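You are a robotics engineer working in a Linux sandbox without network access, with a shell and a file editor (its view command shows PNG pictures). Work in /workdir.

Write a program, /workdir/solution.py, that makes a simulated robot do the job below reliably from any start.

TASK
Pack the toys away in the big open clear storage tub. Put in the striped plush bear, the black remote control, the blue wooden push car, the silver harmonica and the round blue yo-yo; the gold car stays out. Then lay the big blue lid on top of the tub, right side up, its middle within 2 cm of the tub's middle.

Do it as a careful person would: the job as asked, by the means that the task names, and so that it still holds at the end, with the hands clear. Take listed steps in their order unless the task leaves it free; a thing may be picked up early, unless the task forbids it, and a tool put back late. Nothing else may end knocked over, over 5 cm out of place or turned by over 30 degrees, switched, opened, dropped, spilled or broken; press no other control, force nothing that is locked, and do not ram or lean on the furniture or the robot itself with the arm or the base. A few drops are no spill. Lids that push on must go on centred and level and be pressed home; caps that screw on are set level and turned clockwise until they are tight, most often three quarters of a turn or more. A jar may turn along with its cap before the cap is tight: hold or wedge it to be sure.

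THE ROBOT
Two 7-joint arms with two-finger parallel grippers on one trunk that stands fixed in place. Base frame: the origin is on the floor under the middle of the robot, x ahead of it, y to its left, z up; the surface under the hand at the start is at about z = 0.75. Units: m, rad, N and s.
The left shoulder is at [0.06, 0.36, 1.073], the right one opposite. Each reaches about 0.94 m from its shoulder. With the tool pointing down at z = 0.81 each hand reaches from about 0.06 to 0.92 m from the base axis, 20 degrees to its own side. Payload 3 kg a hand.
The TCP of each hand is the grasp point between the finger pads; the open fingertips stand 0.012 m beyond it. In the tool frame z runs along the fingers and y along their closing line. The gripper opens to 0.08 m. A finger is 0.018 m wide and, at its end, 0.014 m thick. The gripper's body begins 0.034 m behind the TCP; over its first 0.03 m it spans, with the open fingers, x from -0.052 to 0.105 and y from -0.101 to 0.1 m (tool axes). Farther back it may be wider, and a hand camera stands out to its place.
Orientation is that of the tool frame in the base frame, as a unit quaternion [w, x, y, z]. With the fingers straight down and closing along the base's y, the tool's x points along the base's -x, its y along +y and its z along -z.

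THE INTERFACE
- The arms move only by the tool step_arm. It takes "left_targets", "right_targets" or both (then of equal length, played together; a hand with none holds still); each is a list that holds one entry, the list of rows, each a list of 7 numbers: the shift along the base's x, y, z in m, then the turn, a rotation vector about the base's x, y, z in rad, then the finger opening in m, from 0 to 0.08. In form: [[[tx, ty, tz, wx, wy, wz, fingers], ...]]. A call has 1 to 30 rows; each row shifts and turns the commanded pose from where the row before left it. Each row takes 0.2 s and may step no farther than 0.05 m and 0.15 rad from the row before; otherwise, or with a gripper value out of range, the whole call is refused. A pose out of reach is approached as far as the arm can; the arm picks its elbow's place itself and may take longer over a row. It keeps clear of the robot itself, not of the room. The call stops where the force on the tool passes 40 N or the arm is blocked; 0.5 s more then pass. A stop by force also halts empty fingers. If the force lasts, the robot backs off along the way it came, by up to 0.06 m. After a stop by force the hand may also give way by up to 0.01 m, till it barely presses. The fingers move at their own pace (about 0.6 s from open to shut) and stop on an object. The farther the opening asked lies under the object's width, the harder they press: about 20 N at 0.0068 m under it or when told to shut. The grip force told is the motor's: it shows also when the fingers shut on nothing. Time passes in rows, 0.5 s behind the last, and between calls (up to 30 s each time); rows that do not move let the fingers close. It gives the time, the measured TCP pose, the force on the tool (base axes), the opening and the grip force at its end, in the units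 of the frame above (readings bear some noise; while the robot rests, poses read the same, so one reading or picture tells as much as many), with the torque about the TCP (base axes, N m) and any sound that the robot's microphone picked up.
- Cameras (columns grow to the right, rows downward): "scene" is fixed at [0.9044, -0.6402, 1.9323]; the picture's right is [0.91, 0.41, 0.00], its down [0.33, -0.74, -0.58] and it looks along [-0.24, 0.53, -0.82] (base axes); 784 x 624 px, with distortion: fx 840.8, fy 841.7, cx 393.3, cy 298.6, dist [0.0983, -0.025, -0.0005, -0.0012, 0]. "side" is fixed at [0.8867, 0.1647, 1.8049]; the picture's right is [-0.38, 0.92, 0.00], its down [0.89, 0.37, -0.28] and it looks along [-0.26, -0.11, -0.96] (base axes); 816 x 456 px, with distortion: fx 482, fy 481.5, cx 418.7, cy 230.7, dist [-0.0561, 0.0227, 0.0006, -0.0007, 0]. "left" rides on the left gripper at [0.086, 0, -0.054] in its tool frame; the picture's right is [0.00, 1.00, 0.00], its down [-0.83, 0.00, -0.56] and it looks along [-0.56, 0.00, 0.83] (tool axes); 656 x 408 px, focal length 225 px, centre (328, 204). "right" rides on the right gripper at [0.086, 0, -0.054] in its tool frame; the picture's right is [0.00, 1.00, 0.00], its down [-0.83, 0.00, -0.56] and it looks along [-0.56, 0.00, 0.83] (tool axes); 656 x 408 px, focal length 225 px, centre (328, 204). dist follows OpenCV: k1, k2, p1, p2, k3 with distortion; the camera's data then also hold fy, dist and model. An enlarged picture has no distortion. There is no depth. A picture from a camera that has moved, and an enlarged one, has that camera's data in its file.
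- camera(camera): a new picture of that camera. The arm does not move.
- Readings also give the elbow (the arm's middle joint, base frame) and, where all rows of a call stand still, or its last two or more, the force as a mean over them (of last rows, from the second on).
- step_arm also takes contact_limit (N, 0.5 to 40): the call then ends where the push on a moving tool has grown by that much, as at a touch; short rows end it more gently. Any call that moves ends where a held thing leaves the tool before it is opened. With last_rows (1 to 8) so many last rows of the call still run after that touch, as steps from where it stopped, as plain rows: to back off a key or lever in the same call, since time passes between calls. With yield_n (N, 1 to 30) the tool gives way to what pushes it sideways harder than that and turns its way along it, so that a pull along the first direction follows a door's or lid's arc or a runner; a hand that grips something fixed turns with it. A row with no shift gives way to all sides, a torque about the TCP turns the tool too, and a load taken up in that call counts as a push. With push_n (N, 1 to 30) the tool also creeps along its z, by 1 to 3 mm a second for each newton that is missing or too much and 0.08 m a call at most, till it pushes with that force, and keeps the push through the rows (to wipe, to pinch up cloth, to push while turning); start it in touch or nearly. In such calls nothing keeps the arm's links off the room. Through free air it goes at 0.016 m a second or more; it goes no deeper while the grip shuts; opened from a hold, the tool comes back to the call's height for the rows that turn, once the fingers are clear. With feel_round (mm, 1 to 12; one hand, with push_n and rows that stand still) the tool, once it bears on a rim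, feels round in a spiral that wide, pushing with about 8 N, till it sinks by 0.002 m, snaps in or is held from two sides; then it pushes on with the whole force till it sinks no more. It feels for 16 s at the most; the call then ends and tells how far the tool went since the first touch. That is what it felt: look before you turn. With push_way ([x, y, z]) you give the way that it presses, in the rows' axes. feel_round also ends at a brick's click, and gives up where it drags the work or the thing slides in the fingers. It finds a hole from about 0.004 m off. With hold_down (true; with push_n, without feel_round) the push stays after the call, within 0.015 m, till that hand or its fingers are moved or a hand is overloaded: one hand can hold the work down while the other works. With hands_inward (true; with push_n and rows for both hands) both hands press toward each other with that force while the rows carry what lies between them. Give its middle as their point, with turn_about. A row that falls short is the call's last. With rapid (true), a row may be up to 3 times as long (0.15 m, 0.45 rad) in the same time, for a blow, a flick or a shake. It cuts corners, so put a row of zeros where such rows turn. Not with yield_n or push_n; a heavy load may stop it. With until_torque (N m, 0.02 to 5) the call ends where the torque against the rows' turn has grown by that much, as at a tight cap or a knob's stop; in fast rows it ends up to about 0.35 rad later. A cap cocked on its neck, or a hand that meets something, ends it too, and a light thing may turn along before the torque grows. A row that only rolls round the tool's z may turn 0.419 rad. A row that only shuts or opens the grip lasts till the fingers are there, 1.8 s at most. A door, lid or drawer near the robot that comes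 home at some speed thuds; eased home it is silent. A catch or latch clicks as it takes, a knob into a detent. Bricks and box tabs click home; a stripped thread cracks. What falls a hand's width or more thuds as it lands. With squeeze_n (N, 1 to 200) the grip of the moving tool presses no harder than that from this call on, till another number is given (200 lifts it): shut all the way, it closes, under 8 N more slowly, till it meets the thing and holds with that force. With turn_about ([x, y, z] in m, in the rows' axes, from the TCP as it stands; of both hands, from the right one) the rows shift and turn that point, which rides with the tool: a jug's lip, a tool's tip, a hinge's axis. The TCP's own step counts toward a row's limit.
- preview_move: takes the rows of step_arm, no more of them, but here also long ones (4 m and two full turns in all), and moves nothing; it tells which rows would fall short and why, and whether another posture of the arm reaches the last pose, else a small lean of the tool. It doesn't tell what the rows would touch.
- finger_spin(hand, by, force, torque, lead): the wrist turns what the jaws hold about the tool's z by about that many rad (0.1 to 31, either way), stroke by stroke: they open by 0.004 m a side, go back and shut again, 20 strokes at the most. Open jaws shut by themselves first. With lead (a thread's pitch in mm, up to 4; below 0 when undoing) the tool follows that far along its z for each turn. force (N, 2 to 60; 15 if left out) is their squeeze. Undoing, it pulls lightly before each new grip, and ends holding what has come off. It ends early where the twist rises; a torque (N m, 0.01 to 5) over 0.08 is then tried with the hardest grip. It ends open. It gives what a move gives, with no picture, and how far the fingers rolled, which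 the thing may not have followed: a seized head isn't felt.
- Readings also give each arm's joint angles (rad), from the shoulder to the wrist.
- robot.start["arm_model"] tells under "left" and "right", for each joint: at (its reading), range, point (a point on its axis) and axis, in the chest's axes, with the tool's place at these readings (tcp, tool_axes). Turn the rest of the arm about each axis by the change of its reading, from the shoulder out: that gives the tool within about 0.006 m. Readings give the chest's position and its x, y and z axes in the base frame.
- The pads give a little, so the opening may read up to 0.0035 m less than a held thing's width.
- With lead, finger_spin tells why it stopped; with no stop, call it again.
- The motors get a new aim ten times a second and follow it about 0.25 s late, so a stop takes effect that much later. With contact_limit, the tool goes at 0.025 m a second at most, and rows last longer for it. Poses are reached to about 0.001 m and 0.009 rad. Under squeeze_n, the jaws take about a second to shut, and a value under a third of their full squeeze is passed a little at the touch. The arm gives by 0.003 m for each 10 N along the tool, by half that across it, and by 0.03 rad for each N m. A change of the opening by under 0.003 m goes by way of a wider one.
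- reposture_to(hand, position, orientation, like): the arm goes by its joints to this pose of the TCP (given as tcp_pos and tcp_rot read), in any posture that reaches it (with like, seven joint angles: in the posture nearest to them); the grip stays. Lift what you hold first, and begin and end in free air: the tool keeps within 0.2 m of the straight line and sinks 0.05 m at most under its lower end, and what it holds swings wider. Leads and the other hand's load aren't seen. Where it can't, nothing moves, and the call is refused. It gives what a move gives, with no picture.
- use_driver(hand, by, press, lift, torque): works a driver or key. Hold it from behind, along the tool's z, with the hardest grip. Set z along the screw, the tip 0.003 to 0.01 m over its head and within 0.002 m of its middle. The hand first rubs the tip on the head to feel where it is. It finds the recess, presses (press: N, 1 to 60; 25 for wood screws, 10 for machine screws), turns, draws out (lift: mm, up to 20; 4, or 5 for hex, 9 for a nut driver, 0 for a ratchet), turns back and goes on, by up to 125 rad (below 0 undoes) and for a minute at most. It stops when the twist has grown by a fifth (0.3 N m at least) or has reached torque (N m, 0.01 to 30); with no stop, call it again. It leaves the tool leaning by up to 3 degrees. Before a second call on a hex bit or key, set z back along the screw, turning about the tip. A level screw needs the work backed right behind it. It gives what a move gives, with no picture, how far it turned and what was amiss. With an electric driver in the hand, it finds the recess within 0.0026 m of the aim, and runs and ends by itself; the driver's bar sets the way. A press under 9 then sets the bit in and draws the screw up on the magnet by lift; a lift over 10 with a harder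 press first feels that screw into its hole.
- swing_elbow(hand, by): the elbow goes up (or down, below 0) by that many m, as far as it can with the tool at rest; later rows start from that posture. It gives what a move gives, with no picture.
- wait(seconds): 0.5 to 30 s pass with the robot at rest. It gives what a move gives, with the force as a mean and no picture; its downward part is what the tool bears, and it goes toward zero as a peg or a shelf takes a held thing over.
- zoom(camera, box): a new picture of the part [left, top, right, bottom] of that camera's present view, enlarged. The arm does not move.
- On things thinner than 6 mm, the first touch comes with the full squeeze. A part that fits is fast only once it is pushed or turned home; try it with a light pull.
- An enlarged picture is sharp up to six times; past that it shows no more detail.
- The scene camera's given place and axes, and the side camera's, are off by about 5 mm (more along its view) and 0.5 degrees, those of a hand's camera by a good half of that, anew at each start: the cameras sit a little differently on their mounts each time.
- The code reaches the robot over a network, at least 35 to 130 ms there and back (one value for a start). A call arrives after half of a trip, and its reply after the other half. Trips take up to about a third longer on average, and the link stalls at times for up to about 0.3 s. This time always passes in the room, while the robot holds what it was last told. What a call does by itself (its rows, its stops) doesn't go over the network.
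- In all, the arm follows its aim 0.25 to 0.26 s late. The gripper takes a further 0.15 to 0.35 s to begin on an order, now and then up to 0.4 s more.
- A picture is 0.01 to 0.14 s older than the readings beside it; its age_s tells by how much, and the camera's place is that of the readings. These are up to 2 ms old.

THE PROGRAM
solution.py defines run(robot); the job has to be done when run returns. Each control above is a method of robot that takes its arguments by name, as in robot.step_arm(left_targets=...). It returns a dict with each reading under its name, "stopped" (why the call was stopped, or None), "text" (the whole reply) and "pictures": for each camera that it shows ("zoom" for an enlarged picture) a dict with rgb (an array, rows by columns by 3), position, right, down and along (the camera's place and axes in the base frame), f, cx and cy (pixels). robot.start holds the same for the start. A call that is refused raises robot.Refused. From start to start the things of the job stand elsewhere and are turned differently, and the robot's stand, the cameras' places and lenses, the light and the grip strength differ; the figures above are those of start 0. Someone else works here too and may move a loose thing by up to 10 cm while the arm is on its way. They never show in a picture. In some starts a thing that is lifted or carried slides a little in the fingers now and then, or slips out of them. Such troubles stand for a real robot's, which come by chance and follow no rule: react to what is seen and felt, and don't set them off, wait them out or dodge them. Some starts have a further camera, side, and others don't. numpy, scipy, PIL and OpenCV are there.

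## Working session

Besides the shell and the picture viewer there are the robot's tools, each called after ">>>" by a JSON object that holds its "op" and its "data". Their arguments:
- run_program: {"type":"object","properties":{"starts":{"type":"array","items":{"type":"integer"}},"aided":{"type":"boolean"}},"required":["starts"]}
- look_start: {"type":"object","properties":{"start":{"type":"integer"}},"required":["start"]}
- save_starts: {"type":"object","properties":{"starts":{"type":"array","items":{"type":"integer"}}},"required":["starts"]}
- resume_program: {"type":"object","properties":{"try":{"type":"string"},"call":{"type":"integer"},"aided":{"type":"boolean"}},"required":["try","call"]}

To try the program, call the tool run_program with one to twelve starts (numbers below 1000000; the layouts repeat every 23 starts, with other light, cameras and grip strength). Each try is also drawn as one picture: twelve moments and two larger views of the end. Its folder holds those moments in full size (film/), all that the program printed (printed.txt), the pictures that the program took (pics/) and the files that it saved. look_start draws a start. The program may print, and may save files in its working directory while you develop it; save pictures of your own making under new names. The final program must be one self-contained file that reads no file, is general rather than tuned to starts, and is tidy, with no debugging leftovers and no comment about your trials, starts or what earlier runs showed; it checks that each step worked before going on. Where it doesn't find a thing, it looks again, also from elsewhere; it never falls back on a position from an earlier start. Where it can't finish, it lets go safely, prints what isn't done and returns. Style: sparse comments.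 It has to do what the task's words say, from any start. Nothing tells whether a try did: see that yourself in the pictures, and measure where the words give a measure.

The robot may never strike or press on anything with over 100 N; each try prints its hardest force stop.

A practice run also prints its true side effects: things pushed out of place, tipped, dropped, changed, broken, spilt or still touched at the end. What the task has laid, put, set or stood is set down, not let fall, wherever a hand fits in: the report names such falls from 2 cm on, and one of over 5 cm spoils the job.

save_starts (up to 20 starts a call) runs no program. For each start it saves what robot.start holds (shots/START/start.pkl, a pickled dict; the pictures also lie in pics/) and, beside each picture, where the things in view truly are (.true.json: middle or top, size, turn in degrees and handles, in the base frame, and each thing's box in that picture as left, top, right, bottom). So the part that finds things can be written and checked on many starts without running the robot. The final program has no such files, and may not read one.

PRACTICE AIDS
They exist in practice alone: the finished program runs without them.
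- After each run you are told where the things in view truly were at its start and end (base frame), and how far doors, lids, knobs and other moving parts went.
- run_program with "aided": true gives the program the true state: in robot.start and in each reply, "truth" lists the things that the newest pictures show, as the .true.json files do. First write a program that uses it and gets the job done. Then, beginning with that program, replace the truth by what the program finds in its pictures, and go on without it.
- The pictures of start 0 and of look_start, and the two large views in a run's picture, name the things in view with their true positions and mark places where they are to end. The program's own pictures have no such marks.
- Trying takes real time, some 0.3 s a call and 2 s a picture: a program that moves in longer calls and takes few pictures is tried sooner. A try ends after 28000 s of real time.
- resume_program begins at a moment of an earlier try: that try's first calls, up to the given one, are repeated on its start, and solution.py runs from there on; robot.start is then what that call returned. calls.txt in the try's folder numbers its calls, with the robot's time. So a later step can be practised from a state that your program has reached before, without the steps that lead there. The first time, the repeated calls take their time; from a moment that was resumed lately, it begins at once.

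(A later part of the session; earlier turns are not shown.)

```bash
cd /workdir; cat src/a_base.py src/b_models.py
```

```text
"""Pack five toys into the clear tub and lay the blue lid on it."""
from collections import Counter
from contextlib import suppress
from dataclasses import dataclass, replace
from functools import cached_property, lru_cache
from itertools import product

import cv2
import numpy as np
from scipy.ndimage import gaussian_filter1d
from scipy.optimize import least_squares
from scipy.spatial.transform import Rotation

TABLE = 0.75
SIDES = {"left": 1, "right": -1}
OTHER = {"left": "right", "right": "left"}
SHOULDER = {side: np.array([0.06, 0.36 * s, 1.073]) for side, s in SIDES.items()}
WRIST_REACH = 0.7165
OPEN = 0.08
UP = np.array([0.0, 0.0, 1.0])
DOWN = np.diag([-1.0, 1.0, -1.0, 1.0])
DEG = np.pi / 180


class Halt(Exception):
    """A move or a check went wrong, so the step is begun anew."""


class GiveUp(Exception):
    """The job cannot be finished."""


# ---------------------------------------------------------------- poses (4 x 4)

def shift(x=0.0, y=0.0, z=0.0):
    pose = np.eye(4)
    pose[:3, 3] = x, y, z
    return pose


def turn(x=0.0, y=0.0, z=0.0):
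    pose = np.eye(4)
    pose[:3, :3] = cv2.Rodrigues(np.array([x, y, z], float))[0]
    return pose


def on_table(x, y, yaw, height=0.0):
    return shift(x, y, TABLE + height) @ turn(z=yaw)


def at_height(pose, z):
    return shift(z=z - pose[2, 3]) @ pose


def apply(pose, points):
    return np.asarray(points) @ pose[:3, :3].T + pose[:3, 3]


def yaw_of(pose):
    return np.arctan2(pose[1, 0], pose[0, 0])


def wrap(angle, period=2 * np.pi):
    return (angle + period / 2) % period - period / 2


def rotvec(pose):
    return Rotation.from_matrix(pose[:3, :3]).as_rotvec()


def gap(a, b):
    return np.linalg.norm(a[:2, 3] - b[:2, 3])


def unit(vector):
    return vector / max(np.linalg.norm(vector), 1e-9)


def lean_and_yaw(side, tool):
    """Split a tool pose into its lean and a yaw that is unwrapped to suit the last joint."""
    axis = np.array([tool[1, 2], -tool[0, 2], 0.0])
    lean = unit(axis) * np.arccos(np.clip(-tool[2, 2], -1, 1))
    out = tool[:2, 3] - SHOULDER[side][:2]
    middle = np.arctan2(out[1], out[0]) - SIDES[side] * np.pi / 4
    twist = wrap(yaw_of(turn(*-lean) @ tool @ DOWN) - middle)
    return lean, middle + twist, twist


def wrist_of(side, tool, rise=0.0):
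    along = tool[:3, 2]
    flange = tool[:3, 3] - 0.207 * along
    back = SHOULDER[side] + rise * UP - flange
    return flange + 0.088 * unit(back - along * (back @ along))


def reachable(side, tool, spare=0.0):
    stretch = np.linalg.norm(wrist_of(side, tool) - SHOULDER[side])
    if not 0.23 < stretch < WRIST_REACH - spare:
        return False
    outward = tool[:2, 2] @ unit(tool[:2, 3] - SHOULDER[side][:2])
    if outward > 0.25 + stretch:
        return False
    return abs(lean_and_yaw(side, tool)[2]) < 2.6


# ---------------------------------------------------------------- shapes

def box_skin(centre, half, step):
    axes = [np.linspace(-1, 1, max(2, int(np.ceil(2 * h / step)) + 1)) for h in half]
    grid = np.stack(np.meshgrid(*axes), -1).reshape(-1, 3)
    return grid[np.abs(grid).max(1) == 1] * half + centre


def block(centre, half, powers=(10, 10), axis=2):
    """Points on a superellipsoid, which ranges from a ball (powers 2, 2) over a drum to a box."""
    cube = box_skin(np.zeros(3), half, 0.003) / half
    a, b, c = np.abs(np.roll(cube, 2 - axis, 1)).T
    n, m = powers
    return cube / (((a ** n + b ** n) ** (m / n) + c ** m) ** (1 / m))[:, None] * half + centre


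# The upright flanks of glossy things mirror the table, so they have colours of their own.
GLOSSY = {"black": "black flank", "steel": "steel flank"}
KEYS = ("orange", "black flank")


class Part:
    """A convex piece of one colour."""

    def __init__(self, colour, skin):
        self.colour, self.skin = colour, skin
        self.low, self.high = skin.min(0), skin.max(0)
        ways = box_skin(np.zeros(3), np.ones(3), 0.2)
        self.hull = skin[np.unique((skin @ ways.T).argmax(0))]


@dataclass(frozen=True)
class Grip:
    """Where the TCP goes on a thing, the width there and the closing line's turn. A risky grip only draws it nearer."""
    x: float
    z: float
    width: float
    angle: float = 0.0
    y: float = 0.0
    risk: float = 0.0
    leeway: float = 0.007


def underside(points, cell):
    points = points[np.argsort(points[:, 2])]
    return points[np.unique(np.round(points[:, :2] / cell), axis=0, return_index=True)[1]]


class Shape:
    """A thing in one way of lying: x along it, the origin under its middle.

    The first part bears the others. The period is the turn, in degrees, after which it looks the same.
    """

    def __init__(self, pieces, grips=(), roll=0, period=360):
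        pieces = [(colour, apply(turn(x=roll * DEG), skin)) for colour, skin in pieces]
        body = np.vstack([skin for colour, skin in pieces if colour not in KEYS])
        low, high = body.min(0), body.max(0)
        self.parts = []
        for colour, skin in pieces:
            skin = skin - (0, (low[1] + high[1]) / 2, low[2])
            if colour in GLOSSY:
                self.parts += [Part(colour, skin[skin[:, 2] > skin[:, 2].max() - 0.005]), Part(GLOSSY[colour], skin)]
            else:
                self.parts.append(Part(colour, skin))
        self.grips, self.period, self.round = grips, period, period == 0
        self.skin = np.vstack([part.skin for part in self.parts])
        self.hull = np.vstack([part.hull for part in self.parts])
        self.height = high[2] - low[2]
        self.middle = np.array([0, 0, self.height / 2])
        self.sole = underside(self.skin, 0.005)


@dataclass(eq=False)
class Item:
    """The first shape is the usual one. The berth is along and across the tub, with the bear's wall below 0."""
    name: str
    shapes: list
    berth: tuple = ()
    soft: bool = False


def bear_shapes():
    body = block((0.002, 0, 0.0315), (0.052, 0.035, 0.0315), (2, 3), 0)
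    pieces = []
    for colour, start, end in (("white", -0.0065, 0.005), ("fur", -1, -0.0065), ("wool", 0.005, 1)):
        band = body[(body[:, 0] > start - 0.003) & (body[:, 0] < end + 0.003)]
        pieces.append((colour, np.clip(band, (start, -1, -1), (end, 1, 1))))
    return [Shape(pieces, [Grip(0.0, 0.038, 0.066)] + [Grip(x, 0.038, 0.066, risk=2) for x in (-0.025, 0.025)])]


def remote_shapes():
    """Its keys are on a flank of its front half, so only the rear half is gripped."""
    pieces = [("black", block((-0.037, 0, 0.0155), (0.023, 0.0145, 0.0155), (4, 20))),
              ("black", block((0.022, 0, 0.0155), (0.037, 0.012, 0.014))),
              ("orange", block((-0.032, -0.0158, 0.0165), (0.008, 0.0027, 0.007))),
              ("black flank", block((-0.002, -0.0138, 0.0165), (0.007, 0.0027, 0.007)))]
    return [Shape(pieces, [Grip(0.024, 0.022, width), Grip(0.046, 0.022, width, risk=2)], roll)
            for roll, width in ((0, 0.024), (180, 0.024), (90, 0.029), (-90, 0.029))]


def car_shapes():
    pieces = [("blue", block((0, 0, 0.024), (0.0625, 0.02, 0.015))),
              ("tan", block((-0.009, 0, 0.0505), (0.0285, 0.018, 0.0115), (8, 8)))]
    pieces += [("tan", block((x, y, 0.016), (0.016, 0.005, 0.016), (2, 10), 1))
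               for x, y in product((-0.038, 0.038), (-0.026, 0.026))]
    upright = [Grip(-0.002, 0.054, 0.037), Grip(-0.009, 0.055, 0.057, np.pi / 2)]
    upright += [Grip(-0.009, 0.058, 0.057, np.pi / 2, y, 2 + 60 * abs(y)) for y in (-0.018, -0.009, 0.009, 0.018)]
    upright += [Grip(x, 0.058, 0.037, risk=2) for x in (-0.03, 0.013)]
    upright += [Grip(x, 0.032, 0.062, risk=2) for x in (-0.044, 0.044)]
    shapes = [Shape(pieces, upright)]
    for s in (1, -1):
        ends = [Grip(x, 0.046, 0.039, y=s * 0.0115, risk=2) for x in (-0.05, 0.042)]
        shapes.append(Shape(pieces, [Grip(0.0, 0.042, 0.053, y=-s * 0.0045)] + ends, s * 90))
    ends = [Grip(x, 0.048, 0.062, risk=2) for x in (-0.04, 0.04)]
    return shapes + [Shape(pieces, [Grip(0.0, 0.044, 0.04)] + ends, 180)]


def harmonica_shapes():
    pieces = [("steel", block((0, 0, 0.0105), (0.051, 0.014, 0.0105), (20, 10)))]
    return [Shape(pieces, [Grip(x, z, width, risk=2 * (x != 0)) for x in (0.0, -0.034, 0.034)], roll, 180)
            for roll, z, width in ((0, 0.018, 0.028), (90, 0.021, 0.022))]


def yoyo_shapes():
    pieces = [("blue", block((0, 0, z), (0.0275, 0.0275, 0.0085), (2, 3))) for z in (0.0085, 0.0275)]
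    # Pinched too far short of its middle, it squirts away.
    flat = [Grip(x, 0.029, 0.055, risk=risk, leeway=min(0.007, 0.0195 - x))
            for x, risk in ((0.0, 0), (0.006, 2), (0.01, 2.6), (0.013, 3.6), (0.0145, 4.8), (0.016, 6.5), (0.0175, 10))]
    on_edge = [Grip(0.0, 0.036, 0.036)] + [Grip(x, 0.036, 0.036, risk=2) for x in (-0.014, 0.014)]
    return [Shape(pieces, flat, period=0), Shape(pieces, on_edge, 90, 180)]


BEAR = Item("plush bear", bear_shapes(), (0.0, -0.062), soft=True)
REMOTE = Item("remote control", remote_shapes(), (-0.034, 0.006))
CAR = Item("push car", car_shapes(), (-0.014, 0.057))
HARMONICA = Item("harmonica", harmonica_shapes(), (-0.036, 0.006))
YOYO = Item("yo-yo", yoyo_shapes(), (0.058, -0.006))
TOYS = (BEAR, REMOTE, CAR, HARMONICA, YOYO)

TUB_RIM, TUB_HEIGHT, TUB_FLOOR = 0.1205, 0.108, 0.004
TUB_WALL, TUB_TAPER = 0.0975, 0.182
HEADROOM = 0.096
LID_BEAD, LID_SEAT = 0.1212, 0.100


def squircle(half, z, count=96, power=3.08):
    angle = np.linspace(0, 2 * np.pi, count, endpoint=False)
    c, s = np.cos(angle), np.sin(angle)
    radius = half / (np.abs(c) ** power + np.abs(s) ** power) ** (1 / power)
    return np.column_stack([radius * c, radius * s, np.full(count, z)])


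TUB = Shape([("milky", np.vstack([squircle(0.099, 0), squircle(0.123, TUB_HEIGHT)]))])
LID_RINGS = (0.1269, 0), (0.1259, 0.0115), (0.122, 0.014), (0.117, 0.014), (0.112, 0.014)
LID_SHAPE = Shape([("azure", np.vstack([squircle(half, z, 160) for half, z in LID_RINGS]))], period=90)
LID = Item("lid", [LID_SHAPE])

# Sections of a finger: tool z, and how far its two faces lie outside the pad.
FINGER = ((0.012, 0, 0.014), (0.004, 0, 0.015), (-0.006, 0, 0.016), (-0.015, 0.01, 0.021), (-0.025, 0.01, 0.026))


@lru_cache(maxsize=None)
def hand_skin(opening):
    """Points on the fingers, the gripper's body, its camera and the wrist, in the tool frame."""
    lens = shift(0.0925, 0, -0.066) @ turn(y=-34 * DEG)
    stalk = shift(0.055, 0, -0.086) @ turn(y=-20 * DEG)
    skins = [box_skin((0, 0, -0.073), (0.021, 0.1, 0.038), 0.008),
             box_skin((0, 0, -0.085), (0.031, 0.05, 0.025), 0.012),
             box_skin((-0.038, 0, -0.066), (0.014, 0.016, 0.02), 0.008),
             apply(lens, box_skin((0, 0, 0), (0.012, 0.012, 0.012), 0.008)),
             apply(stalk, box_skin((0, 0, 0), (0.03, 0.005, 0.005), 0.008)),
             box_skin((0, -0.06, -0.135), (0.025, 0.03, 0.02), 0.015)]
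    skins += [squircle(0.046, z, 24, 2) for z in np.arange(-0.25, -0.11, 0.015)]
    for s in (-1, 1):
        for z, inner, outer in FINGER:
            centre = (0, s * (opening + inner + outer) / 2, z)
            skins.append(box_skin(centre, (0.0095, (outer - inner) / 2, 0), 0.005))
    return np.unique(np.vstack(skins), axis=0)


@dataclass
class Sighting:
    shape: Shape
    pose: np.ndarray
    score: float = 0.0

    @property
    def middle(self):
        return apply(self.pose, self.shape.middle)

    @property
    def tilt(self):
        return np.arccos(min(1, self.pose[2, 2]))

    @property
    def bottom(self):
        return apply(self.pose, self.shape.hull)[:, 2].min()

    @property
    def top(self):
        return apply(self.pose, self.shape.hull)[:, 2].max()
```

```bash
cd /workdir; cat src/c_plan.py src/e_arm.py
```

```text
# ---------------------------------------------------------------- planning

CELL = 0.002
CORNER = np.array([0.0, -1.0])
GRID = np.stack(np.meshgrid(np.arange(680), np.arange(1000), indexing="ij"), -1) * CELL + CORNER


def disc(radius):
    return cv2.getStructuringElement(cv2.MORPH_ELLIPSE, (2 * int(round(radius)) + 1,) * 2)


def squircle_norm(pose, points, power=3.08):
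    local = (points - pose[:2, 3]) @ pose[:2, :2]
    return (np.abs(local) ** power).sum(-1) ** (1 / power)


class Relief:
    """Heights over the table on a fine grid; all that is under a height counts as solid."""

    def __init__(self, z=None):
        self.z = np.zeros(GRID.shape[:2], np.float32) if z is None else z.astype(np.float32)

    def __or__(self, other):
        return Relief(np.maximum(self.z, other.z))

    def index(self, points):
        cells = np.rint((points[..., :2] - CORNER) / CELL).astype(np.int32)
        return cells[..., 0] * self.z.shape[1] + cells[..., 1]

    def at(self, points):
        return self.z.take(self.index(points), mode="clip")

    def with_thing(self, thing):
        points = apply(thing.pose, thing.shape.skin)
        z = np.zeros_like(self.z)
        np.maximum.at(z.reshape(-1), self.index(points) % z.size, points[:, 2] - TABLE)
        return self | Relief(cv2.morphologyEx(z, cv2.MORPH_CLOSE, disc(2)))

    def with_tub(self, tub):
        i, j = ((tub[:2, 3] - CORNER) / CELL).astype(int)
        window = np.s_[max(0, i - 80):i + 80, max(0, j - 80):j + 80]
        norm = squircle_norm(tub, GRID[window])
        z = np.zeros_like(self.z)
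        z[window] = np.clip((norm - TUB_WALL) / TUB_TAPER, TUB_FLOOR, TUB_HEIGHT) * (norm < TUB_RIM + 0.003)
        return self | Relief(z)

    def grown(self, margin):
        return Relief(cv2.dilate(self.z, disc(margin / CELL)))

    def overlap(self, points):
        """How far the deepest of these points lies under the relief."""
        return (self.at(points) + TABLE - points[:, 2]).max()

    def sweep(self, points, move):
        return max(self.overlap(points + part * move * (1, 1, 0)) for part in np.linspace(0.07, 1, 14))

    def hurdle(self, points, move):
        """How far the points that are clear now must rise to stay clear along this level move."""
        return self.sweep(points[self.at(points) + TABLE < points[:, 2] + 0.001], move)

    def landing(self, offsets, spots):
        """The height at which a cloud of points, lowered at each spot, first touches."""
        index = self.index(spots)[:, None] + self.index(offsets[:, :2] + CORNER)
        return (self.z.take(index, mode="clip") - offsets[:, 2].astype(np.float32)).max(1)


@dataclass
class Grasp:
    side: str
    tool: np.ndarray
    held: np.ndarray
    grip: Grip
    opening: float
    cost: float


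@dataclass
class Stow:
    tool: np.ndarray
    rest: np.ndarray
    fall: float
    cost: float


# The arm picks its own posture, so the forearm may hang this much lower than reckoned.
SAG = 0.02


def forearm_skin(side, tool):
    """Points round the wrist joint and the forearm, which holds it from the inner side."""
    wrist = wrist_of(side, tool, 0.2)
    inward = SIDES[side] * unit(np.cross(wrist - tool[:3, 3], tool[:3, 2]))
    back = SHOULDER[side] + 0.2 * UP - wrist
    back = unit(back - inward * (back @ inward))
    frame = shift(*wrist)
    frame[:3, :3] = np.column_stack([back, np.cross(inward, back), inward])
    rings = [squircle(radius, z, 24, 2) for z, radius in zip(np.linspace(-0.055, 0.125, 10), [0.04] + [0.05] * 8 + [0.035])]
    rings += [squircle(0.047, d, 24, 2)[:, ::-1] + (0, 0, 0.08 - 0.35 * d) for d in np.arange(0.02, 0.24, 0.015)]
    return apply(frame, np.vstack(rings))


def repeats(tool, tried):
    return sum(gap(tool, old) < 0.012 and np.abs(tool - old)[:3, :3].max() < 0.2 for old in tried)


def approaches(toy, thing):
    """The reachable tool poses for each grip, with how the thing then sits in the hand and a cost for leaning."""
    shape = thing.shape
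    turns = np.arange(0, 360, 10) if shape.round else (0, 180)
    rolls = (0, 8, -8) if shape.round else (0, 8, -8, 16, -16, 24, -24)
    skews = (0,) if shape.round or toy.soft else (0, 15, -15)
    pitches = [0] + [s * pitch for pitch in (8, 16, 24, 30, 34, 38, 42, 46) for s in (1, -1)]
    for half_turn, roll, skew, pitch in product(turns, rolls, skews, pitches):
        lying = thing.pose @ turn(z=half_turn * DEG) if shape.round else thing.pose
        pitched = turn(y=pitch * DEG) @ DOWN
        attitude = turn(z=skew * DEG) @ turn(x=roll * DEG) @ pitched
        cost = abs(pitch) / 16 + abs(roll) / (16 if toy.soft else 5) + abs(skew) / 5
        sides = list(SIDES)
        for grip in shape.grips:
            square = shift(grip.x, grip.y, grip.z) @ turn(z=0 if shape.round else grip.angle + half_turn * DEG)
            tool = lying @ square @ attitude
            for side in [side for side in sides if reachable(side, tool)]:
                # A hard thing squares itself to the pads as they shut.
                held = np.linalg.inv(square @ (attitude if toy.soft else pitched))
                yield Grasp(side, tool, held, grip, OPEN, cost + grip.risk + 0.6 * (not reachable(side, tool, 0.006)))
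                if shape.round:
                    sides.remove(side)


def grasps(toy, thing, others, tried):
    """The ways to grip a thing from above, the plainest and roomiest first."""
    own = Relief().with_thing(thing)
    tight, roomy = others.grown(0.003), others.grown(0.012)
    sole = apply(thing.pose, thing.shape.sole)
    wedged = max(0, tight.overlap(sole))
    found = []
    for grasp in approaches(toy, thing):
        options = []
        for slack, slack_cost in ((0.024, 0.0), (0.012, 0.7)):
            opening = min(OPEN, grasp.grip.width + slack)
            hand = apply(grasp.tool, hand_skin(opening))
            if own.overlap(hand) <= (0.012 if toy.soft else -0.001) and hand[:, 2].min() > TABLE + 0.002:
                squeeze = 600 * max(0, tight.overlap(hand) + 0.002) + min(1, 100 * max(0, roomy.overlap(hand) + 0.003))
                options.append((slack_cost + squeeze, opening))
        if options:
            cost, opening = min(options)
            squared = np.c_[apply(grasp.tool @ grasp.held, thing.shape.sole)[:, :2], sole[:, 2]]
            cost += 300 * max(0, tight.overlap(squared) - wedged)
            graze = roomy.overlap(forearm_skin(grasp.side, grasp.tool))
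            cost += 600 * max(0, graze) + 200 * max(0, graze + SAG / 2) + repeats(grasp.tool, tried)
            found.append(replace(grasp, opening=opening, cost=grasp.cost + cost))
    return sorted(found, key=lambda grasp: grasp.cost)


def release_opening(toy, grip):
    return min(OPEN, grip.width + (0.008 if toy.soft else 0.007))


def berth_frames(tub, packed):
    """The turns and mirrorings of the packing pattern that best agree with what is in the tub."""
    frames = [tub @ turn(z=k * np.pi / 2) @ np.diag([mirror, 1.0, 1.0, 1.0])
              for k, mirror in product(range(4), (1, -1))]
    misfit = np.array([sum(gap(frame @ shift(*toy.berth), thing.pose) for toy, thing in packed.items())
                       for frame in frames])
    return [frame for frame, off in zip(frames, misfit) if off < misfit.min() + 0.02]


class Packer:
    """Finds where a held toy can be set down in the tub: low, steady, and with room for the hand."""

    def __init__(self, tub, packed, margin=0.0):
        self.tub = tub
        self.frames = berth_frames(tub, packed)
        walls, hard, soft = Relief().with_tub(tub), Relief(), Relief()
        for toy, thing in packed.items():
            if toy.soft:
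                soft = soft.with_thing(thing)
            else:
                hard = hard.with_thing(thing)
        self.ground = walls | hard | soft
        self.padded = walls.grown(0.004 + margin) | hard.grown(0.002 + margin / 2) | soft
        steps = np.arange(-0.072, 0.073, 0.004)
        spots = np.stack(np.meshgrid(steps, steps), -1).reshape(-1, 2) + np.rint(tub[:2, 3] / CELL) * CELL
        self.spots = spots[squircle_norm(tub, spots) < 0.072]

    def best(self, toy, shape, grasp):
        stow = self.search(toy, shape, grasp, 0.022, 30 if shape.round else 90)
        if stow is None or stow.cost > 0.04:
            other = self.search(toy, shape, grasp, 1.0, 22.5)
            if other is not None and (stow is None or other.cost < stow.cost):
                stow = other
        return stow

    def search(self, toy, shape, grasp, stray, yaw_step):
        hand = hand_skin(release_opening(toy, grasp.grip))
        to_tool = shift(*-shape.middle) @ np.linalg.inv(grasp.held)
        rolls = (0, 15, -15, 24, -24, 30, -30, 36, -36) if toy.soft else (0, 7, -7, 14, -14)
        pitches = (0, 10, -10, 20, -20, 30, -30) if shape.round else (0, 8, -8)
        quarters = [(shape.sole[:, 0] * a > 0.004) & (shape.sole[:, 1] * b > 0.003)
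                    for a, b in product((1, -1), repeat=2)]
        bed = self.ground if toy.soft else self.padded
        pull = 1.5 if toy.soft else 0.5
        best = None
        for yaw in yaw_of(self.tub) + np.arange(0, 360, yaw_step) * DEG:
            off = np.min([np.linalg.norm(self.spots - (frame @ shift(*toy.berth))[:2, 3], axis=1)
                          + (0 if shape.round else 0.04 * abs(wrap(yaw - yaw_of(frame), np.pi)))
                          for frame in self.frames], 0)
            spots, off = self.spots[off < stray], off[off < stray]
            if not len(spots):
                continue
            sole = apply(turn(z=yaw), shape.sole)
            props = np.array([self.ground.landing(sole[quarter], spots) for quarter in quarters])
            rest, wobble = props.mean(0), np.ptp(props, axis=0)
            top = props.max(0) + shape.height + 0.3 * wobble
            base = 0.3 * rest + 0.5 * wobble + pull * off + 10 * np.maximum(0, top - HEADROOM)
            for roll, pitch in product(rolls, pitches):
                tilt_cost = (abs(roll) * (0.2 if toy.soft else 1) + abs(pitch)) * 0.0003
                keep = np.flatnonzero(base + tilt_cost < (best.cost if best else 1.0))
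                if not len(keep):
                    continue
                attitude = turn(z=yaw) @ turn(y=pitch * DEG) @ turn(x=roll * DEG)
                cloud = apply(attitude @ to_tool, hand)
                cloud = cloud[cloud[:, 2] < TUB_HEIGHT - shape.middle[2]]
                height = np.maximum(self.padded.landing(cloud, spots[keep]) + 0.001,
                                    bed.landing(apply(attitude, shape.sole - shape.middle), spots[keep]))
                fall = np.maximum(0, height - shape.middle[2] - rest[keep])
                cost = base[keep] + tilt_cost + fall + 2 * np.maximum(0, fall - 0.015)
                for i in np.argsort(cost)[:6]:
                    if best and cost[i] >= best.cost:
                        break
                    tool = shift(*spots[keep[i]], TABLE + height[i]) @ attitude @ to_tool
                    if (reachable(grasp.side, tool, 0.006) and reachable(grasp.side, shift(z=0.17) @ tool, 0.003)
                            and self.padded.overlap(forearm_skin(grasp.side, tool)) < -SAG):
                        best = Stow(tool, on_table(*spots[keep[i]], yaw, rest[keep[i]]), fall[i], cost[i])
                        break
        return best


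def plan_stow(toy, thing, options, packer):
    """The grasp that gives the best pick and set-down together, with that set-down."""
    best, stows = None, {}
    for grasp in options:
        if (best and grasp.cost > best[0] - 0.3) or len(stows) >= 24:
            break
        key = (grasp.side, np.round(grasp.held, 3).tobytes())
        if grasp.grip.risk or key in stows:
            continue
        stow = stows[key] = packer.best(toy, thing.shape, grasp)
        if stow and (best is None or grasp.cost + 100 * stow.cost < best[0]):
            best = (grasp.cost + 100 * stow.cost, grasp, stow)
    return best and best[1:]


def plan_draw(thing, options, others, tub):
    """A grasp, a free place that is easier to pick from, and the lift needed on the way there."""
    sole = apply(thing.pose, thing.shape.sole) - thing.pose[:3, 3]
    spots = GRID[::5, ::5].reshape(-1, 2)
    way = np.linalg.norm(spots - thing.pose[:2, 3], axis=1)
    spots, way = spots[way < 0.3], way[way < 0.3]
    near = others.grown(0.012)
    cost = 4 * way + 1000 * near.landing(sole, spots) + 30 * others.grown(0.034).landing(sole, spots)
    cost += 30 * np.maximum(0, 0.245 - squircle_norm(tub, spots)) + 100 * (spots[:, 0] < 0.42)
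    stretch = {side: np.linalg.norm(spots - SHOULDER[side][:2], axis=1) for side in SIDES}
    packers = [side for side in SIDES if np.linalg.norm(tub[:2, 3] - SHOULDER[side][:2]) < 0.78] or SIDES
    cost += 40 * np.maximum(0, np.min([stretch[side] for side in packers], 0) - 0.775)
    ranked = np.argsort(cost)[:np.count_nonzero(cost < 8)]
    sector = np.arctan2(*(spots - thing.pose[:2, 3]).T) // (15 * DEG) + 100 * np.digitize(way, (0.02, 0.05, 0.09, 0.15))
    choice = ranked[np.sort(np.unique(sector[ranked], return_index=True)[1])]
    best = None
    for grasp in options[:12]:
        body = np.vstack([apply(grasp.tool, hand_skin(grasp.opening)), sole + thing.pose[:3, 3]])
        before = forearm_skin(grasp.side, grasp.tool)
        for i in choice:
            if best and grasp.cost + cost[i] > best[0]:
                break
            move = np.append(spots[i] - thing.pose[:2, 3], TABLE - thing.pose[2, 3])
            tool = shift(*move) @ grasp.tool
            if not reachable(grasp.side, tool):
                continue
            after = forearm_skin(grasp.side, tool)
            clash = max(0, near.overlap(apply(tool, hand_skin(grasp.opening))), near.overlap(after) + SAG)
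            hurdle = max(near.hurdle(body, move), others.hurdle(body, move))
            for relief in (near, others):
                graze = relief.sweep(np.vstack([before, after - move]), move)
                if graze > relief.overlap(before) + 0.003:
                    hurdle = max(hurdle, graze + SAG)
            lift = 0.0015 if hurdle < 0.001 else hurdle + 0.015 / (1 + grasp.grip.risk)
            total = grasp.cost + cost[i] + 600 * clash + (10 + 8 * grasp.grip.risk ** 2) * lift
            if lift < 0.14 and (best is None or total < best[0]):
                best = (total, grasp, move, lift)
    return best and best[1:]


def plan_lid(lid, tub, others, tried):
    """A grasp on the lid's bead, and the lid's pose on the tub."""
    near = others.grown(0.012)
    grip, opening = Grip(0.0, 0.017, 0.016, y=LID_BEAD), 0.04
    plans = []
    for side, edge, half_turn, quarter, pitch in product(SIDES, range(4), (0, np.pi), range(4), (0, 0.2, -0.2, 0.4, -0.4)):
        pinch = turn(z=edge * np.pi / 2) @ shift(0, grip.y, grip.z + 0.006 * abs(pitch)) @ turn(z=half_turn) @ turn(y=pitch) @ DOWN
        seat = shift(z=LID_SEAT) @ turn(z=quarter * np.pi / 2)
        goal = tub @ seat
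        tools = [lid @ pinch, goal @ pinch]
        if not all(reachable(side, shift(z=dz) @ tool, 0.01) for tool in tools for dz in (0, 0.1)):
            continue
        outer = [SIDES[side] * (tool[1, 3] - thing[1, 3]) / LID_BEAD for tool, thing in zip(tools, (lid, goal))]
        cost = abs(wrap(yaw_of(goal) - yaw_of(lid))) - 0.5 * outer[1] - 0.2 * outer[0] + repeats(tools[0], tried)
        cost += 0.2 * sum(abs(lean_and_yaw(side, tool)[2]) for tool in tools)
        cost += 5 * abs(pitch) + 20 * (1 + tools[0][2, 2])
        cost += 600 * max(0, near.overlap(apply(tools[0], hand_skin(opening))), near.overlap(forearm_skin(side, tools[0])) + SAG)
        plans.append((Grasp(side, tools[0], np.linalg.inv(pinch), grip, opening, cost), seat))
    if not plans:
        raise Halt("no hand reaches both the lid and the tub")
    return min(plans, key=lambda plan: plan[0].cost)


# ---------------------------------------------------------------- moving

TRAVEL = TABLE + 0.22
UPPER_ARM, FOREARM = 0.3266, 0.3928


def plain_posture(side, tool):
    """Joint angles, roughly, with the elbow upright between shoulder and wrist."""
    x, y, z = reach = wrist_of(side, tool) - SHOULDER[side]
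    span = min(np.linalg.norm(reach), WRIST_REACH)
    raised = np.arccos((span ** 2 + UPPER_ARM ** 2 - FOREARM ** 2) / (2 * span * UPPER_ARM))
    bent = np.arccos((span ** 2 - UPPER_ARM ** 2 - FOREARM ** 2) / (2 * FOREARM * UPPER_ARM))
    shoulder, elbow = np.arctan2(np.hypot(x, y), z) - raised - 14.6 * DEG, bent + 26.7 * DEG
    wrist = np.pi - shoulder - elbow - np.arcsin(tool[:2, 2] @ unit(reach[:2]))
    s = SIDES[side]
    return np.array([-s * np.arctan2(y, x), shoulder, 0, elbow, 0, wrist, s * lean_and_yaw(side, tool)[2] - np.pi / 4])


class Arms:
    """Straight, guarded moves of the two hands, and their latest readings."""

    def __init__(self, robot):
        self.robot, self.reading = robot, robot.start
        self.aim = {side: self.pose(side) for side in SIDES}
        self.opening = dict.fromkeys(SIDES, OPEN)

    def pose(self, side):
        pose = shift(*self.reading[f"{side}_tcp_pos"])
        pose[:3, :3] = Rotation.from_quat(np.roll(self.reading[f"{side}_tcp_rot"], -1)).as_matrix()
        return pose

    def width(self, side):
        return self.reading[f"{side}_width"]

    def holds(self, side):
        self.reading = self.robot.wait(seconds=0.5)
        return self.opening[side] == 0 and self.width(side) > 0.005

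    def rows(self, side, waypoints, stride):
        rows, here = [], self.aim[side]
        for goal in waypoints:
            start, end = (np.r_[pose[:3, 3], np.hstack(lean_and_yaw(side, pose)[:2])] for pose in (here, goal))
            change = end - start
            swing = np.linalg.norm(change[3:6]) + abs(change[6])
            count = int(np.ceil(max(np.linalg.norm(change[:3]) / stride, swing / min(0.14, 5 * stride), 1)))
            pace = np.ones(count) if count < 3 else np.r_[0.3, 0.7, np.ones(count), 0.6, 0.3, 0.15]
            for part in np.cumsum(pace) / pace.sum():
                state = start + part * change
                there = shift(*state[:3]) @ turn(*state[3:6]) @ turn(z=state[6]) @ DOWN
                step = np.r_[there[:3, 3] - here[:3, 3], rotvec(there @ np.linalg.inv(here)), self.opening[side]]
                rows.append(step.tolist())
                here = there
        return rows

    def follow(self, routes, stride, **options):
        """Move each hand along its waypoints until a stop; gives how far it ended from the last."""
        rows = {side: self.rows(side, route, stride) for side, route in routes.items()}
        count = max(map(len, rows.values()))
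        for side in rows:
            rows[side] += [[0.0] * 6 + [float(self.opening[side])]] * (count - len(rows[side]))
        for first in range(0, count, 30):
            targets = {f"{side}_targets": [rows[side][first:first + 30]] for side in rows}
            self.reading = self.robot.step_arm(**targets, **options)
            if self.reading["stopped"]:
                break
        misses = []
        for side, route in routes.items():
            off = np.linalg.inv(self.pose(side)) @ route[-1]
            misses.append(max(np.linalg.norm(off[:3, 3]), 0.1 * np.linalg.norm(rotvec(off))))
            self.aim[side] = self.pose(side) if self.reading["stopped"] or misses[-1] > 0.006 else route[-1]
        return max(misses)

    def go_both(self, routes, stride=0.04):
        if self.follow(routes, stride) > 0.012 or self.reading["stopped"]:
            raise Halt(self.reading["stopped"] or "the arm fell short")

    def go(self, side, *waypoints, stride=0.04):
        self.go_both({side: waypoints}, stride)

    def feel(self, side, goal, force=2.5):
        """Creep toward the goal until a touch; gives the way that is left."""
        self.aim[side] = self.pose(side)
        return self.follow({side: [goal]}, 0.004, contact_limit=force)

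    def set_fingers(self, side, opening, squeeze=200):
        self.opening[side] = opening
        self.follow({side: [self.aim[side]]}, 0.04, squeeze_n=squeeze)

    def route(self, side, goal):
        """Up, across at a height that clears the tub, and down."""
        here = self.aim[side]
        if gap(here, goal) < 0.012 and np.abs(here - goal)[:3, :3].max() < 0.12:
            return [goal]
        return [at_height(pose, TRAVEL) for pose in (here, goal) if pose[2, 3] < TRAVEL - 0.005] + [goal]

    def unwind(self, side):
        """Bring a drifted elbow upright, since the arm cannot stretch out from such a posture."""
        if abs(self.reading[f"{side}_joint angles"][2]) < 0.4:
            return
        self.follow({side: [at_height(self.aim[side], max(self.aim[side][2, 3], TRAVEL + 0.03))]}, 0.04)
        pose = self.pose(side)
        with suppress(self.robot.Refused):
            self.reading = self.robot.reposture_to(
                hand=side, position=pose[:3, 3].tolist(), like=plain_posture(side, pose).tolist(),
                orientation=np.roll(Rotation.from_matrix(pose[:3, :3]).as_quat(), 1).tolist())
            self.aim[side] = pose

    def travel(self, goals):
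        """Take the empty hands to these poses, opening them on the way."""
        for side in goals:
            self.unwind(side)
            self.opening[side] = OPEN
        self.go_both({side: self.route(side, goal) for side, goal in goals.items()})

    def park(self, side):
        rest = shift(0.52, 0.6 * SIDES[side], TABLE + 0.33) @ DOWN
        if gap(self.aim[side], rest) > 0.02:
            self.travel({side: rest})

    def reach(self, side, goal):
        self.park(OTHER[side])
        self.travel({side: goal})
```

```bash
cd /workdir; cat src/f_world.py; cat dev/e13.py; cat dev/brief.sh; cat dev/ed.py
```

```text
# ---------------------------------------------------------------- keeping track

# Camera places for the left hand, mirrored for the right: x, y, height, heading and slant.
TOURS = (((0.40, 0.24, 0.36, 0, 12), (0.58, 0.36, 0.30, -75, 26), (0.62, 0.20, 0.32, -5, 32), (0.56, 0.44, 0.36, 0, 20)),
         ((0.66, 0.34, 0.32, 0, 24), (0.52, 0.17, 0.36, -15, 14), (0.34, 0.30, 0.34, -40, 14), (0.42, 0.50, 0.38, 15, 14)))
FOUND, SEEN = 0.52, 0.4


def vantage(side, point, aside):
    """A pose for looking down on a point, as steeply as the reach allows."""
    out = point[:2] - SHOULDER[side][:2]
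    heading, height = np.arctan2(out[1], out[0]), np.clip(point[2] - TABLE + 0.26, 0.31, 0.37)
    for slant in np.arange(8, 60, 4) * DEG:
        place = apply(shift(*point) @ turn(z=heading), (-0.31 * np.tan(slant - 8 * DEG), aside, 0))
        tool = looking_from(*place[:2], height, heading, slant)
        if reachable(side, tool, 0.02):
            break
    return tool


def drift(a, b):
    """The farthest that any point of a thing lies apart between two sightings."""
    if a.shape is not b.shape:
        return np.inf
    return np.linalg.norm(apply(a.pose, a.shape.hull) - apply(b.pose, a.shape.hull), axis=1).max()


class World:
    """What is known of the things, and the looks that keep it up to date."""

    def __init__(self, robot, arms):
        self.robot, self.arms = robot, arms
        self.mounts = {}
        self.tub = self.clutter = None
        self.mapped = False
        self.things, self.lost = {}, {}
        self.vacated = []
        self.inspection = None

    def lose(self, item, point):
        self.things.pop(item, None)
        self.lost[item] = point

    def put(self, item, thing):
        self.lost.pop(item, None)
        self.things[item] = thing

    def in_tub(self, point, margin=0.0):
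        return squircle_norm(self.tub, point[..., :2]) < TUB_WALL + margin

    def packed(self, but=None):
        return {item: thing for item, thing in self.things.items()
                if item in TOYS and item is not but and self.in_tub(thing.middle)}

    def blue_toys(self):
        return [self.things[toy] for toy in (CAR, YOYO) if toy in self.things]

    def over_tub(self, but=None):
        """What may hide the tub or a toy in it."""
        lid = self.things.get(LID)
        return list(self.packed(but).values()) + ([lid] if lid and lid.top > TABLE + 0.05 else [])

    def obstacles(self, but):
        relief = self.clutter.with_tub(self.tub)
        for item, thing in self.things.items():
            if item is not but:
                relief = relief.with_thing(thing)
        return relief

    def surround(self, item):
        others = [thing for other, thing in self.things.items() if other is not item and other is not LID]
        if item is LID or item in self.packed():
            return Surround(others)
        return Surround(others + [Sighting(TUB, self.tub)], self.clutter)

    def shoot(self, side):
        picture = self.robot.camera(camera=side)["pictures"][side]
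        return View(side, picture, self.arms.width(side), self.mounts.get(side, np.eye(4)))

    def look_over(self, point, side=None):
        side = side or ("left" if point[1] > 0 else "right")
        views = []
        for aside in (-0.06, 0.06):
            self.arms.reach(side, vantage(side, point, aside))
            views.append(self.shoot(side))
        return views

    def survey(self):
        """Look over the whole table, and again from elsewhere, until all is found."""
        for number, tour in enumerate(TOURS * 2):
            views = []
            for x, y, height, heading, slant in tour:
                self.arms.travel({side: looking_from(x, s * y, height, s * heading * DEG, slant * DEG)
                                  for side, s in SIDES.items()})
                views += map(self.shoot, SIDES)
            if not self.find_tub(views):
                continue
            if not self.mounts:
                self.calibrate(views)
            if number > 1 or not self.mapped:
                self.clutter, self.mapped = map_clutter(views), False
            for item in (LID, BEAR, CAR, YOYO, REMOTE, HARMONICA):
                if item not in self.things:
                    self.find(item, views)
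            if len(self.things) > len(TOYS):
                if not self.mapped:
                    self.clutter, self.mapped = map_clutter(views, [*self.things.values(), Sighting(TUB, self.tub)]), True
                return
        missing = ["tub"] if self.tub is None else [item.name for item in (*TOYS, LID) if item not in self.things]
        raise GiveUp("these are not to be seen: " + ", ".join(missing))

    def calibrate(self, views):
        """Find how the cameras sit on their mounts, from these views and steep ones of the empty tub."""
        steep = [view for side in SIDES for view in self.look_over(self.tub[:3, 3], side)]
        before = self.tub
        if self.find_tub(steep):
            self.tub, self.mounts, _ = fit_tub(steep + views * int(gap(before, self.tub) < 0.012), self.tub, calibrate=True)

    def move_tub(self, tub):
        if self.tub is not None:
            tub = on_table(*tub[:2, 3], yaw_of(self.tub) + wrap(yaw_of(tub) - yaw_of(self.tub), np.pi / 2))
            for thing in self.packed().values():
                thing.pose = tub @ np.linalg.inv(self.tub) @ thing.pose
        self.tub = tub

    def track_tub(self, views, hiders=()):
        """Tells whether the tub is still seen about where it was. A single view is trusted only for a clear move."""
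        tub, _, share = fit_tub(views, self.tub, [*hiders, *self.over_tub()])
        seen = share > 0.7 or share > 0.4 and gap(tub, self.tub) < 0.006
        if seen and (len(views) > 1 or gap(tub, self.tub) > 0.006):
            self.move_tub(tub)
        return seen

    def find_tub(self, views, hiders=()):
        if self.tub is not None and self.track_tub(views, hiders):
            return True
        fits = [fit_tub(views, guess, hiders) for guess in guess_tub(views)]
        tub, _, share = max(fits, key=lambda fit: fit[2], default=(None, None, 0))
        if share > 0.55:
            self.move_tub(tub)
        return share > 0.55

    def find(self, item, views):
        """Search these views for a thing outside the tub."""
        surround = self.surround(item)
        allowed = (PLAN[..., 0] > 0.2) & (np.abs(PLAN[..., 1]) < 0.7)
        if item is not LID:
            taken = self.clutter
            for thing in surround.things:
                taken = taken if thing.shape is TUB else taken.with_thing(thing)
            allowed &= (taken.at(PLAN) == 0) & ~self.in_tub(PLAN, 0.008)
        misses = sum(np.linalg.norm(PLAN - place[:2], axis=2) < 0.03 for other, place in self.vacated if other is item)
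        allowed &= misses < (2 if self.mapped else 1)
        may_lean = item is LID and item in self.lost
        thing = find_thing(views, item, surround, allowed, (0.0, 0.05, LID_SEAT) if may_lean else (0.0,))
        if thing and may_lean:
            lid = fit_lid(views, thing, self.blue_toys())
            if lid.score > thing.score - 0.02 and (lid.tilt > 2 * DEG or max(lid.top, thing.top) > TABLE + 0.02):
                thing = lid
        if thing and thing.score > FOUND:
            self.put(item, thing)
        return item in self.things

    def recheck(self, item, side):
        """The thing as this hand sees it now, near where it was."""
        thing = self.things[item]
        matcher = Matcher([self.shoot(side)], thing, self.surround(item))
        best = matcher.fit(thing, FLAT)
        if self.arms.aim[side][2, 3] > thing.top + 0.03 and thing.tilt < DEG:
            other = matcher.fit_any(item, thing)
            best = other if other.score > best.score + 0.015 else best
        return matcher.scored(best)

    def inspect(self):
        """Measure the tub and what lies in it or on it."""
        lid = self.things.get(LID)
        if lid and (self.in_tub(lid.middle) or lid.bottom > TABLE + 0.07):
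            return self.inspect_lid(lid)
        views = self.look_over(self.tub[:3, 3])
        if not self.find_tub(views):
            return self.survey()
        if self.inspection:
            for view, earlier in zip(views, self.inspection[0]):
                # Steel has the colour of the tub's floor, so there it shows only as a change.
                new = novelty(view, earlier, self.tub @ np.linalg.inv(self.inspection[1]))
                view.paints.update({colour: view.paints[colour] * new for colour in ("steel", "steel flank")})
        for toy in TOYS[::-1]:
            if toy in self.packed() or toy in self.lost and self.in_tub(self.lost[toy], 0.1):
                self.find_inside(toy, views)
        if HARMONICA in self.things and HARMONICA not in self.packed():
            self.inspection = views, self.tub

    def inspect_lid(self, lid):
        lid = fit_lid(self.look_over(lid.middle), lid, self.blue_toys())
        if lid.score < FOUND:
            return self.lose(LID, lid.middle)
        self.put(LID, lid)
        # The lid lies this low only with the rim in its groove, and then it shows where the tub is.
        if lid.tilt < 2 * DEG and abs(lid.pose[2, 3] - TABLE - LID_SEAT) < 0.003:
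            self.move_tub(lid.pose)

    def find_inside(self, toy, views):
        surround = Surround(self.over_tub(toy))
        fits = []
        if toy in self.things:
            matcher = Matcher(views, self.things[toy], surround)
            if matcher.whole < 0.6:
                return
            fits.append(matcher.scored(matcher.fit(self.things[toy], LOOSE)))
        if not fits or fits[0].score < FOUND:
            fits.append(find_thing(views, toy, surround, self.in_tub(PLAN), (TUB_FLOOR, 0.04)))
        best = max(filter(None, fits), key=lambda fit: fit.score, default=None)
        if best and best.score > SEEN:
            self.put(toy, best)

    def refresh(self):
        """Look for what was lost round where it was last, then in the tub, then everywhere."""
        if self.tub is None:
            self.survey()
        for item, point in list(self.lost.items()):
            self.find(item, self.look_over(point))
        self.inspect()
        if self.lost:
            self.vacated += self.lost.items()
            self.survey()


def run(robot):
    arms = Arms(robot); side = 'right'; out = []
    def lid():
        return next(t for t in robot.camera(camera=side)['truth'] if t['name'] == 'blue tub lid')
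    t = next(t for t in robot.start['truth'] if t['name'] == 'blue tub lid'); home = np.array(t['centre'])
    for z, roll, skew, pitch in VARIANTS[int(home[1] > -.25)]:
        pose = on_table(*t['centre'][:2], wrap(t['yaw'] * DEG, np.pi / 2))
        T = pose @ turn(z=-np.pi / 2) @ shift(0, LID_BEAD - .002 + .009 * np.sin(roll * DEG), z) @ turn(x=-roll * DEG) @ turn(z=np.pi + skew * DEG) @ turn(y=pitch * DEG) @ DOWN
        arms.opening[side] = .028
        arms.follow({side: [shift(z=.05) @ T]}, .04); arms.feel(side, T, 3.5); zz = arms.pose(side)[2, 3]
        arms.set_fingers(side, 0.0, 20); w0 = arms.width(side)
        T = shift(*(home - t['centre'])[:2]) @ T; up = shift(z=.075) @ T
        arms.follow({side: [up]}, .02); t = lid(); c = apply(np.linalg.inv(arms.pose(side)), t['centre'])
        line = f"z {z} roll {roll} skew {skew} pitch {pitch} at {zz:.4f} w0 {w0} tilt {t['tilt']} :"
        for sq in (20, 20, 17, 14, 12, 10, 8):
            if not arms.holds(side): break
            arms.follow({side: [shift(.03, 0, .02) @ up, shift(0, .03) @ up, up] * 2}, .02, squeeze_n=sq)
            line += f" {sq}:{arms.width(side):.4f}" + ('!' if arms.reading['stopped'] else '')
        out.append(line)
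        if arms.holds(side): arms.feel(side, T, 3)
        arms.set_fingers(side, .03); arms.follow({side: [shift(z=.1) @ T]}, .03); t = lid()
    open('log.txt', 'w').write('\n'.join(out) + '\n')
VARIANTS = [[(z, 0, 0, 0) for z in (.0163, .0175, .0185, .0195, .0205, .0215, .0225)] * 2 + [(.017, 0, 15, 0), (.019, 0, 15, 0), (.019, 0, 0, 15), (.021, 0, 0, 15), (.020, 0, 0, 30)],
            [(z, r, 0, 0) for r in (8, 16, 24, -10) for z in (.017, .0185, .02, .0215)]]
#!/bin/bash
# brief.sh RUN : notable events of each try
for d in /workdir/runs/$1_start*; do echo "== ${d##*_} $(cat $d/printed.txt 2>/dev/null | tr -d '\n' | cut -c1-200)"
python - $d <<'P'
import sys,re
for l in open(sys.argv[1]+'/log.txt'):
    l=re.sub(' +',' ',l.strip()); show=False
    if re.search('HALT|FAILED|REFUSED|DRAW|track False',l): show=True
    if 'STOP' in l and 'left the tool' not in l: show=True
    m=re.search(r'moved \[(.*)\]',l)
    if m:
        d=[abs(float(x)) for x in m[1].split()]; show=max(d)>.02 or 'gold' in l or ('tub moved' in l and max(d)>.007)
    m=re.search(r'feel left (\S+)',l)
    if m: show=float(m[1])>.0075
    m=re.search(r'TAKE.*cost (\S+)',l)
    if m: show=float(m[1])>7
    if 'survey' in l and not re.match(r'\[2[0-5]/12',l): show=True
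    if show: print('  ',re.sub(r'stopped in row (\d+) \(\w+ hand\): ',r'row \1 ',l)[:110])
P
done
def sub(f,a,b,n=1):
    f='/workdir/'+f; s=open(f).read(); assert s.count(a)==n,(f,a,s.count(a)); open(f,'w').write(s.replace(a,b))
def between(f,a,b,new):
    f='/workdir/'+f; s=open(f).read(); i=s.index(a); j=s.index(b,i+1) if b else len(s); open(f,'w').write(s[:i]+new+s[j:])
```

```bash
cd /workdir; for d in runs/030_*; do echo == $d; cat $d/log.txt | sed 's/skew 0 pitch 0//; s/0\.0/./g' | cut -c1-150; done; cat dev/e12.py
```

```text
== runs/030_start16
z .17 roll 8  at 0.7665 w0 .16 tilt 5 : 20:.001!
z .185 roll 8  at 0.7697 w0 .144 tilt 3 : 20:.008!
z .2 roll 8  at 0.7713 w0 .123 tilt 0 : 20:.122 20:.122 17:.122 14:.123 12:.123 10:.123 8:.129
z .215 roll 8  at 0.7710 w0 .124 tilt 0 : 20:.123 20:.123 17:.123 14:.124 12:.000!
z .17 roll 16  at 0.7752 w0 . tilt 0 :
z .185 roll 16  at 0.7763 w0 .005 tilt 0 :
z .2 roll 16  at 0.7770 w0 . tilt 0 :
z .215 roll 16  at 0.7758 w0 . tilt 0 :
z .17 roll 24  at 0.7874 w0 . tilt 0 :
z .185 roll 24  at 0.7872 w0 . tilt 0 :
z .2 roll 24  at 0.7729 w0 . tilt 0 :
z .215 roll 24  at 0.7728 w0 . tilt 0 :
z .17 roll -10  at 0.7711 w0 .141 tilt 16 : 20:.114 20:.113 17:.114 14:.116 12:.116 10:.116 8:.117
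z .185 roll -10  at 0.7708 w0 .14 tilt 16 : 20:.113 20:.113 17:.113 14:.113 12:.113 10:.113 8:.114
z .2 roll -10  at 0.7713 w0 .143 tilt 15 : 20:.001!
z .215 roll -10  at 0.7711 w0 .142 tilt 15 : 20:.109 20:.109 17:.109 14:.110 12:.110 10:.110 8:.113
== runs/030_start22
z .163 roll 0  at 0.7664 w0 .162 tilt 14 : 20:.129 20:.129 17:.129 14:.129 12:.001!
z .175 roll 0  at 0.7669 w0 .158 tilt 15 : 20:.153 20:.153 17:.153 14:.153 12:.145 10:.145 8:.144
z .185 roll 0  at 0.7693 w0 .146 tilt 0 :
z .195 roll 0  at 0.7690 w0 .148 tilt 0 :
z .205 roll 0  at 0.7708 w0 .118 tilt 5 : 20:.113 20:.000!
z .215 roll 0  at 0.7717 w0 .162 tilt 14 : 20:.155 20:.129 17:.118 14:.001!
z .225 roll 0  at 0.7737 w0 .111 tilt 0 :
z .163 roll 0  at 0.7666 w0 .16 tilt 14 : 20:.155 20:.155 17:.154 14:.155 12:.145 10:.140 8:.139
z .175 roll 0  at 0.7663 w0 .158 tilt 14 : 20:.158 20:.158 17:.158 14:.159 12:.145 10:.068!
z .185 roll 0  at 0.7682 w0 .159 tilt 11 : 20:.120 20:.120 17:.120 14:.120 12:.121 10:.121 8:.000!
z .195 roll 0  at 0.7687 w0 .153 tilt 9 : 20:.120 20:.113 17:.113 14:.114 12:.114 10:.114 8:.000!
z .205 roll 0  at 0.7704 w0 .14 tilt 7 : 20:.113 20:.114 17:.114 14:.114 12:.000!
z .215 roll 0  at 0.7742 w0 .111 tilt 0 :
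z .225 roll 0  at 0.7728 w0 .113 tilt 0 :
z .17 roll 0 skew 15 pitch 0 at 0.7703 w0 .116 tilt 5 : 20:.115 20:.115 17:.000!
z .19 roll 0 skew 15 pitch 0 at 0.7688 w0 .141 tilt 7 : 20:.110 20:.110 17:.110 14:.111 12:.000!
z .19 roll 0 skew 0 pitch 15 at 0.7698 w0 .149 tilt 0 :
z .21 roll 0 skew 0 pitch 15 at 0.7724 w0 .13 tilt 9 : 20:.000!
z .2 roll 0 skew 0 pitch 30 at 0.7709 w0 .148 tilt 11 : 20:.125 20:.124 17:.124 14:.003!


def run(robot):
    robot.start = robot.wait(seconds=.5); arms = Arms(robot); side = 'right'
    def tell(tag):
        o = robot.camera(camera=side); t = next(t for t in o['truth'] if t['name'] == 'blue tub lid'); T = arms.pose(side); o = arms.reading
        print(tag, o['clock'], (o['stopped'] or '')[:50], 'w', o[side + '_width'], o[side + '_gripper_force'], t['tilt'], 'in tool', (apply(np.linalg.inv(T), t['centre']) * 1000).round(1), 'z', T[2, 3])
    T = arms.pose(side)
    arms.set_fingers(side, 0.0); tell('shut')
    for z in (.01, .02, .03, .045, .06, .08, .1, .12):
        arms.follow({side: [shift(z=z) @ T]}, .008); tell('lifted')
    for k in range(3): arms.reading = robot.wait(seconds=5); tell('later')
    arms.follow({side: [T]}, .012); arms.set_fingers(side, .04); arms.follow({side: [shift(z=.1) @ T]}, .02)
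```

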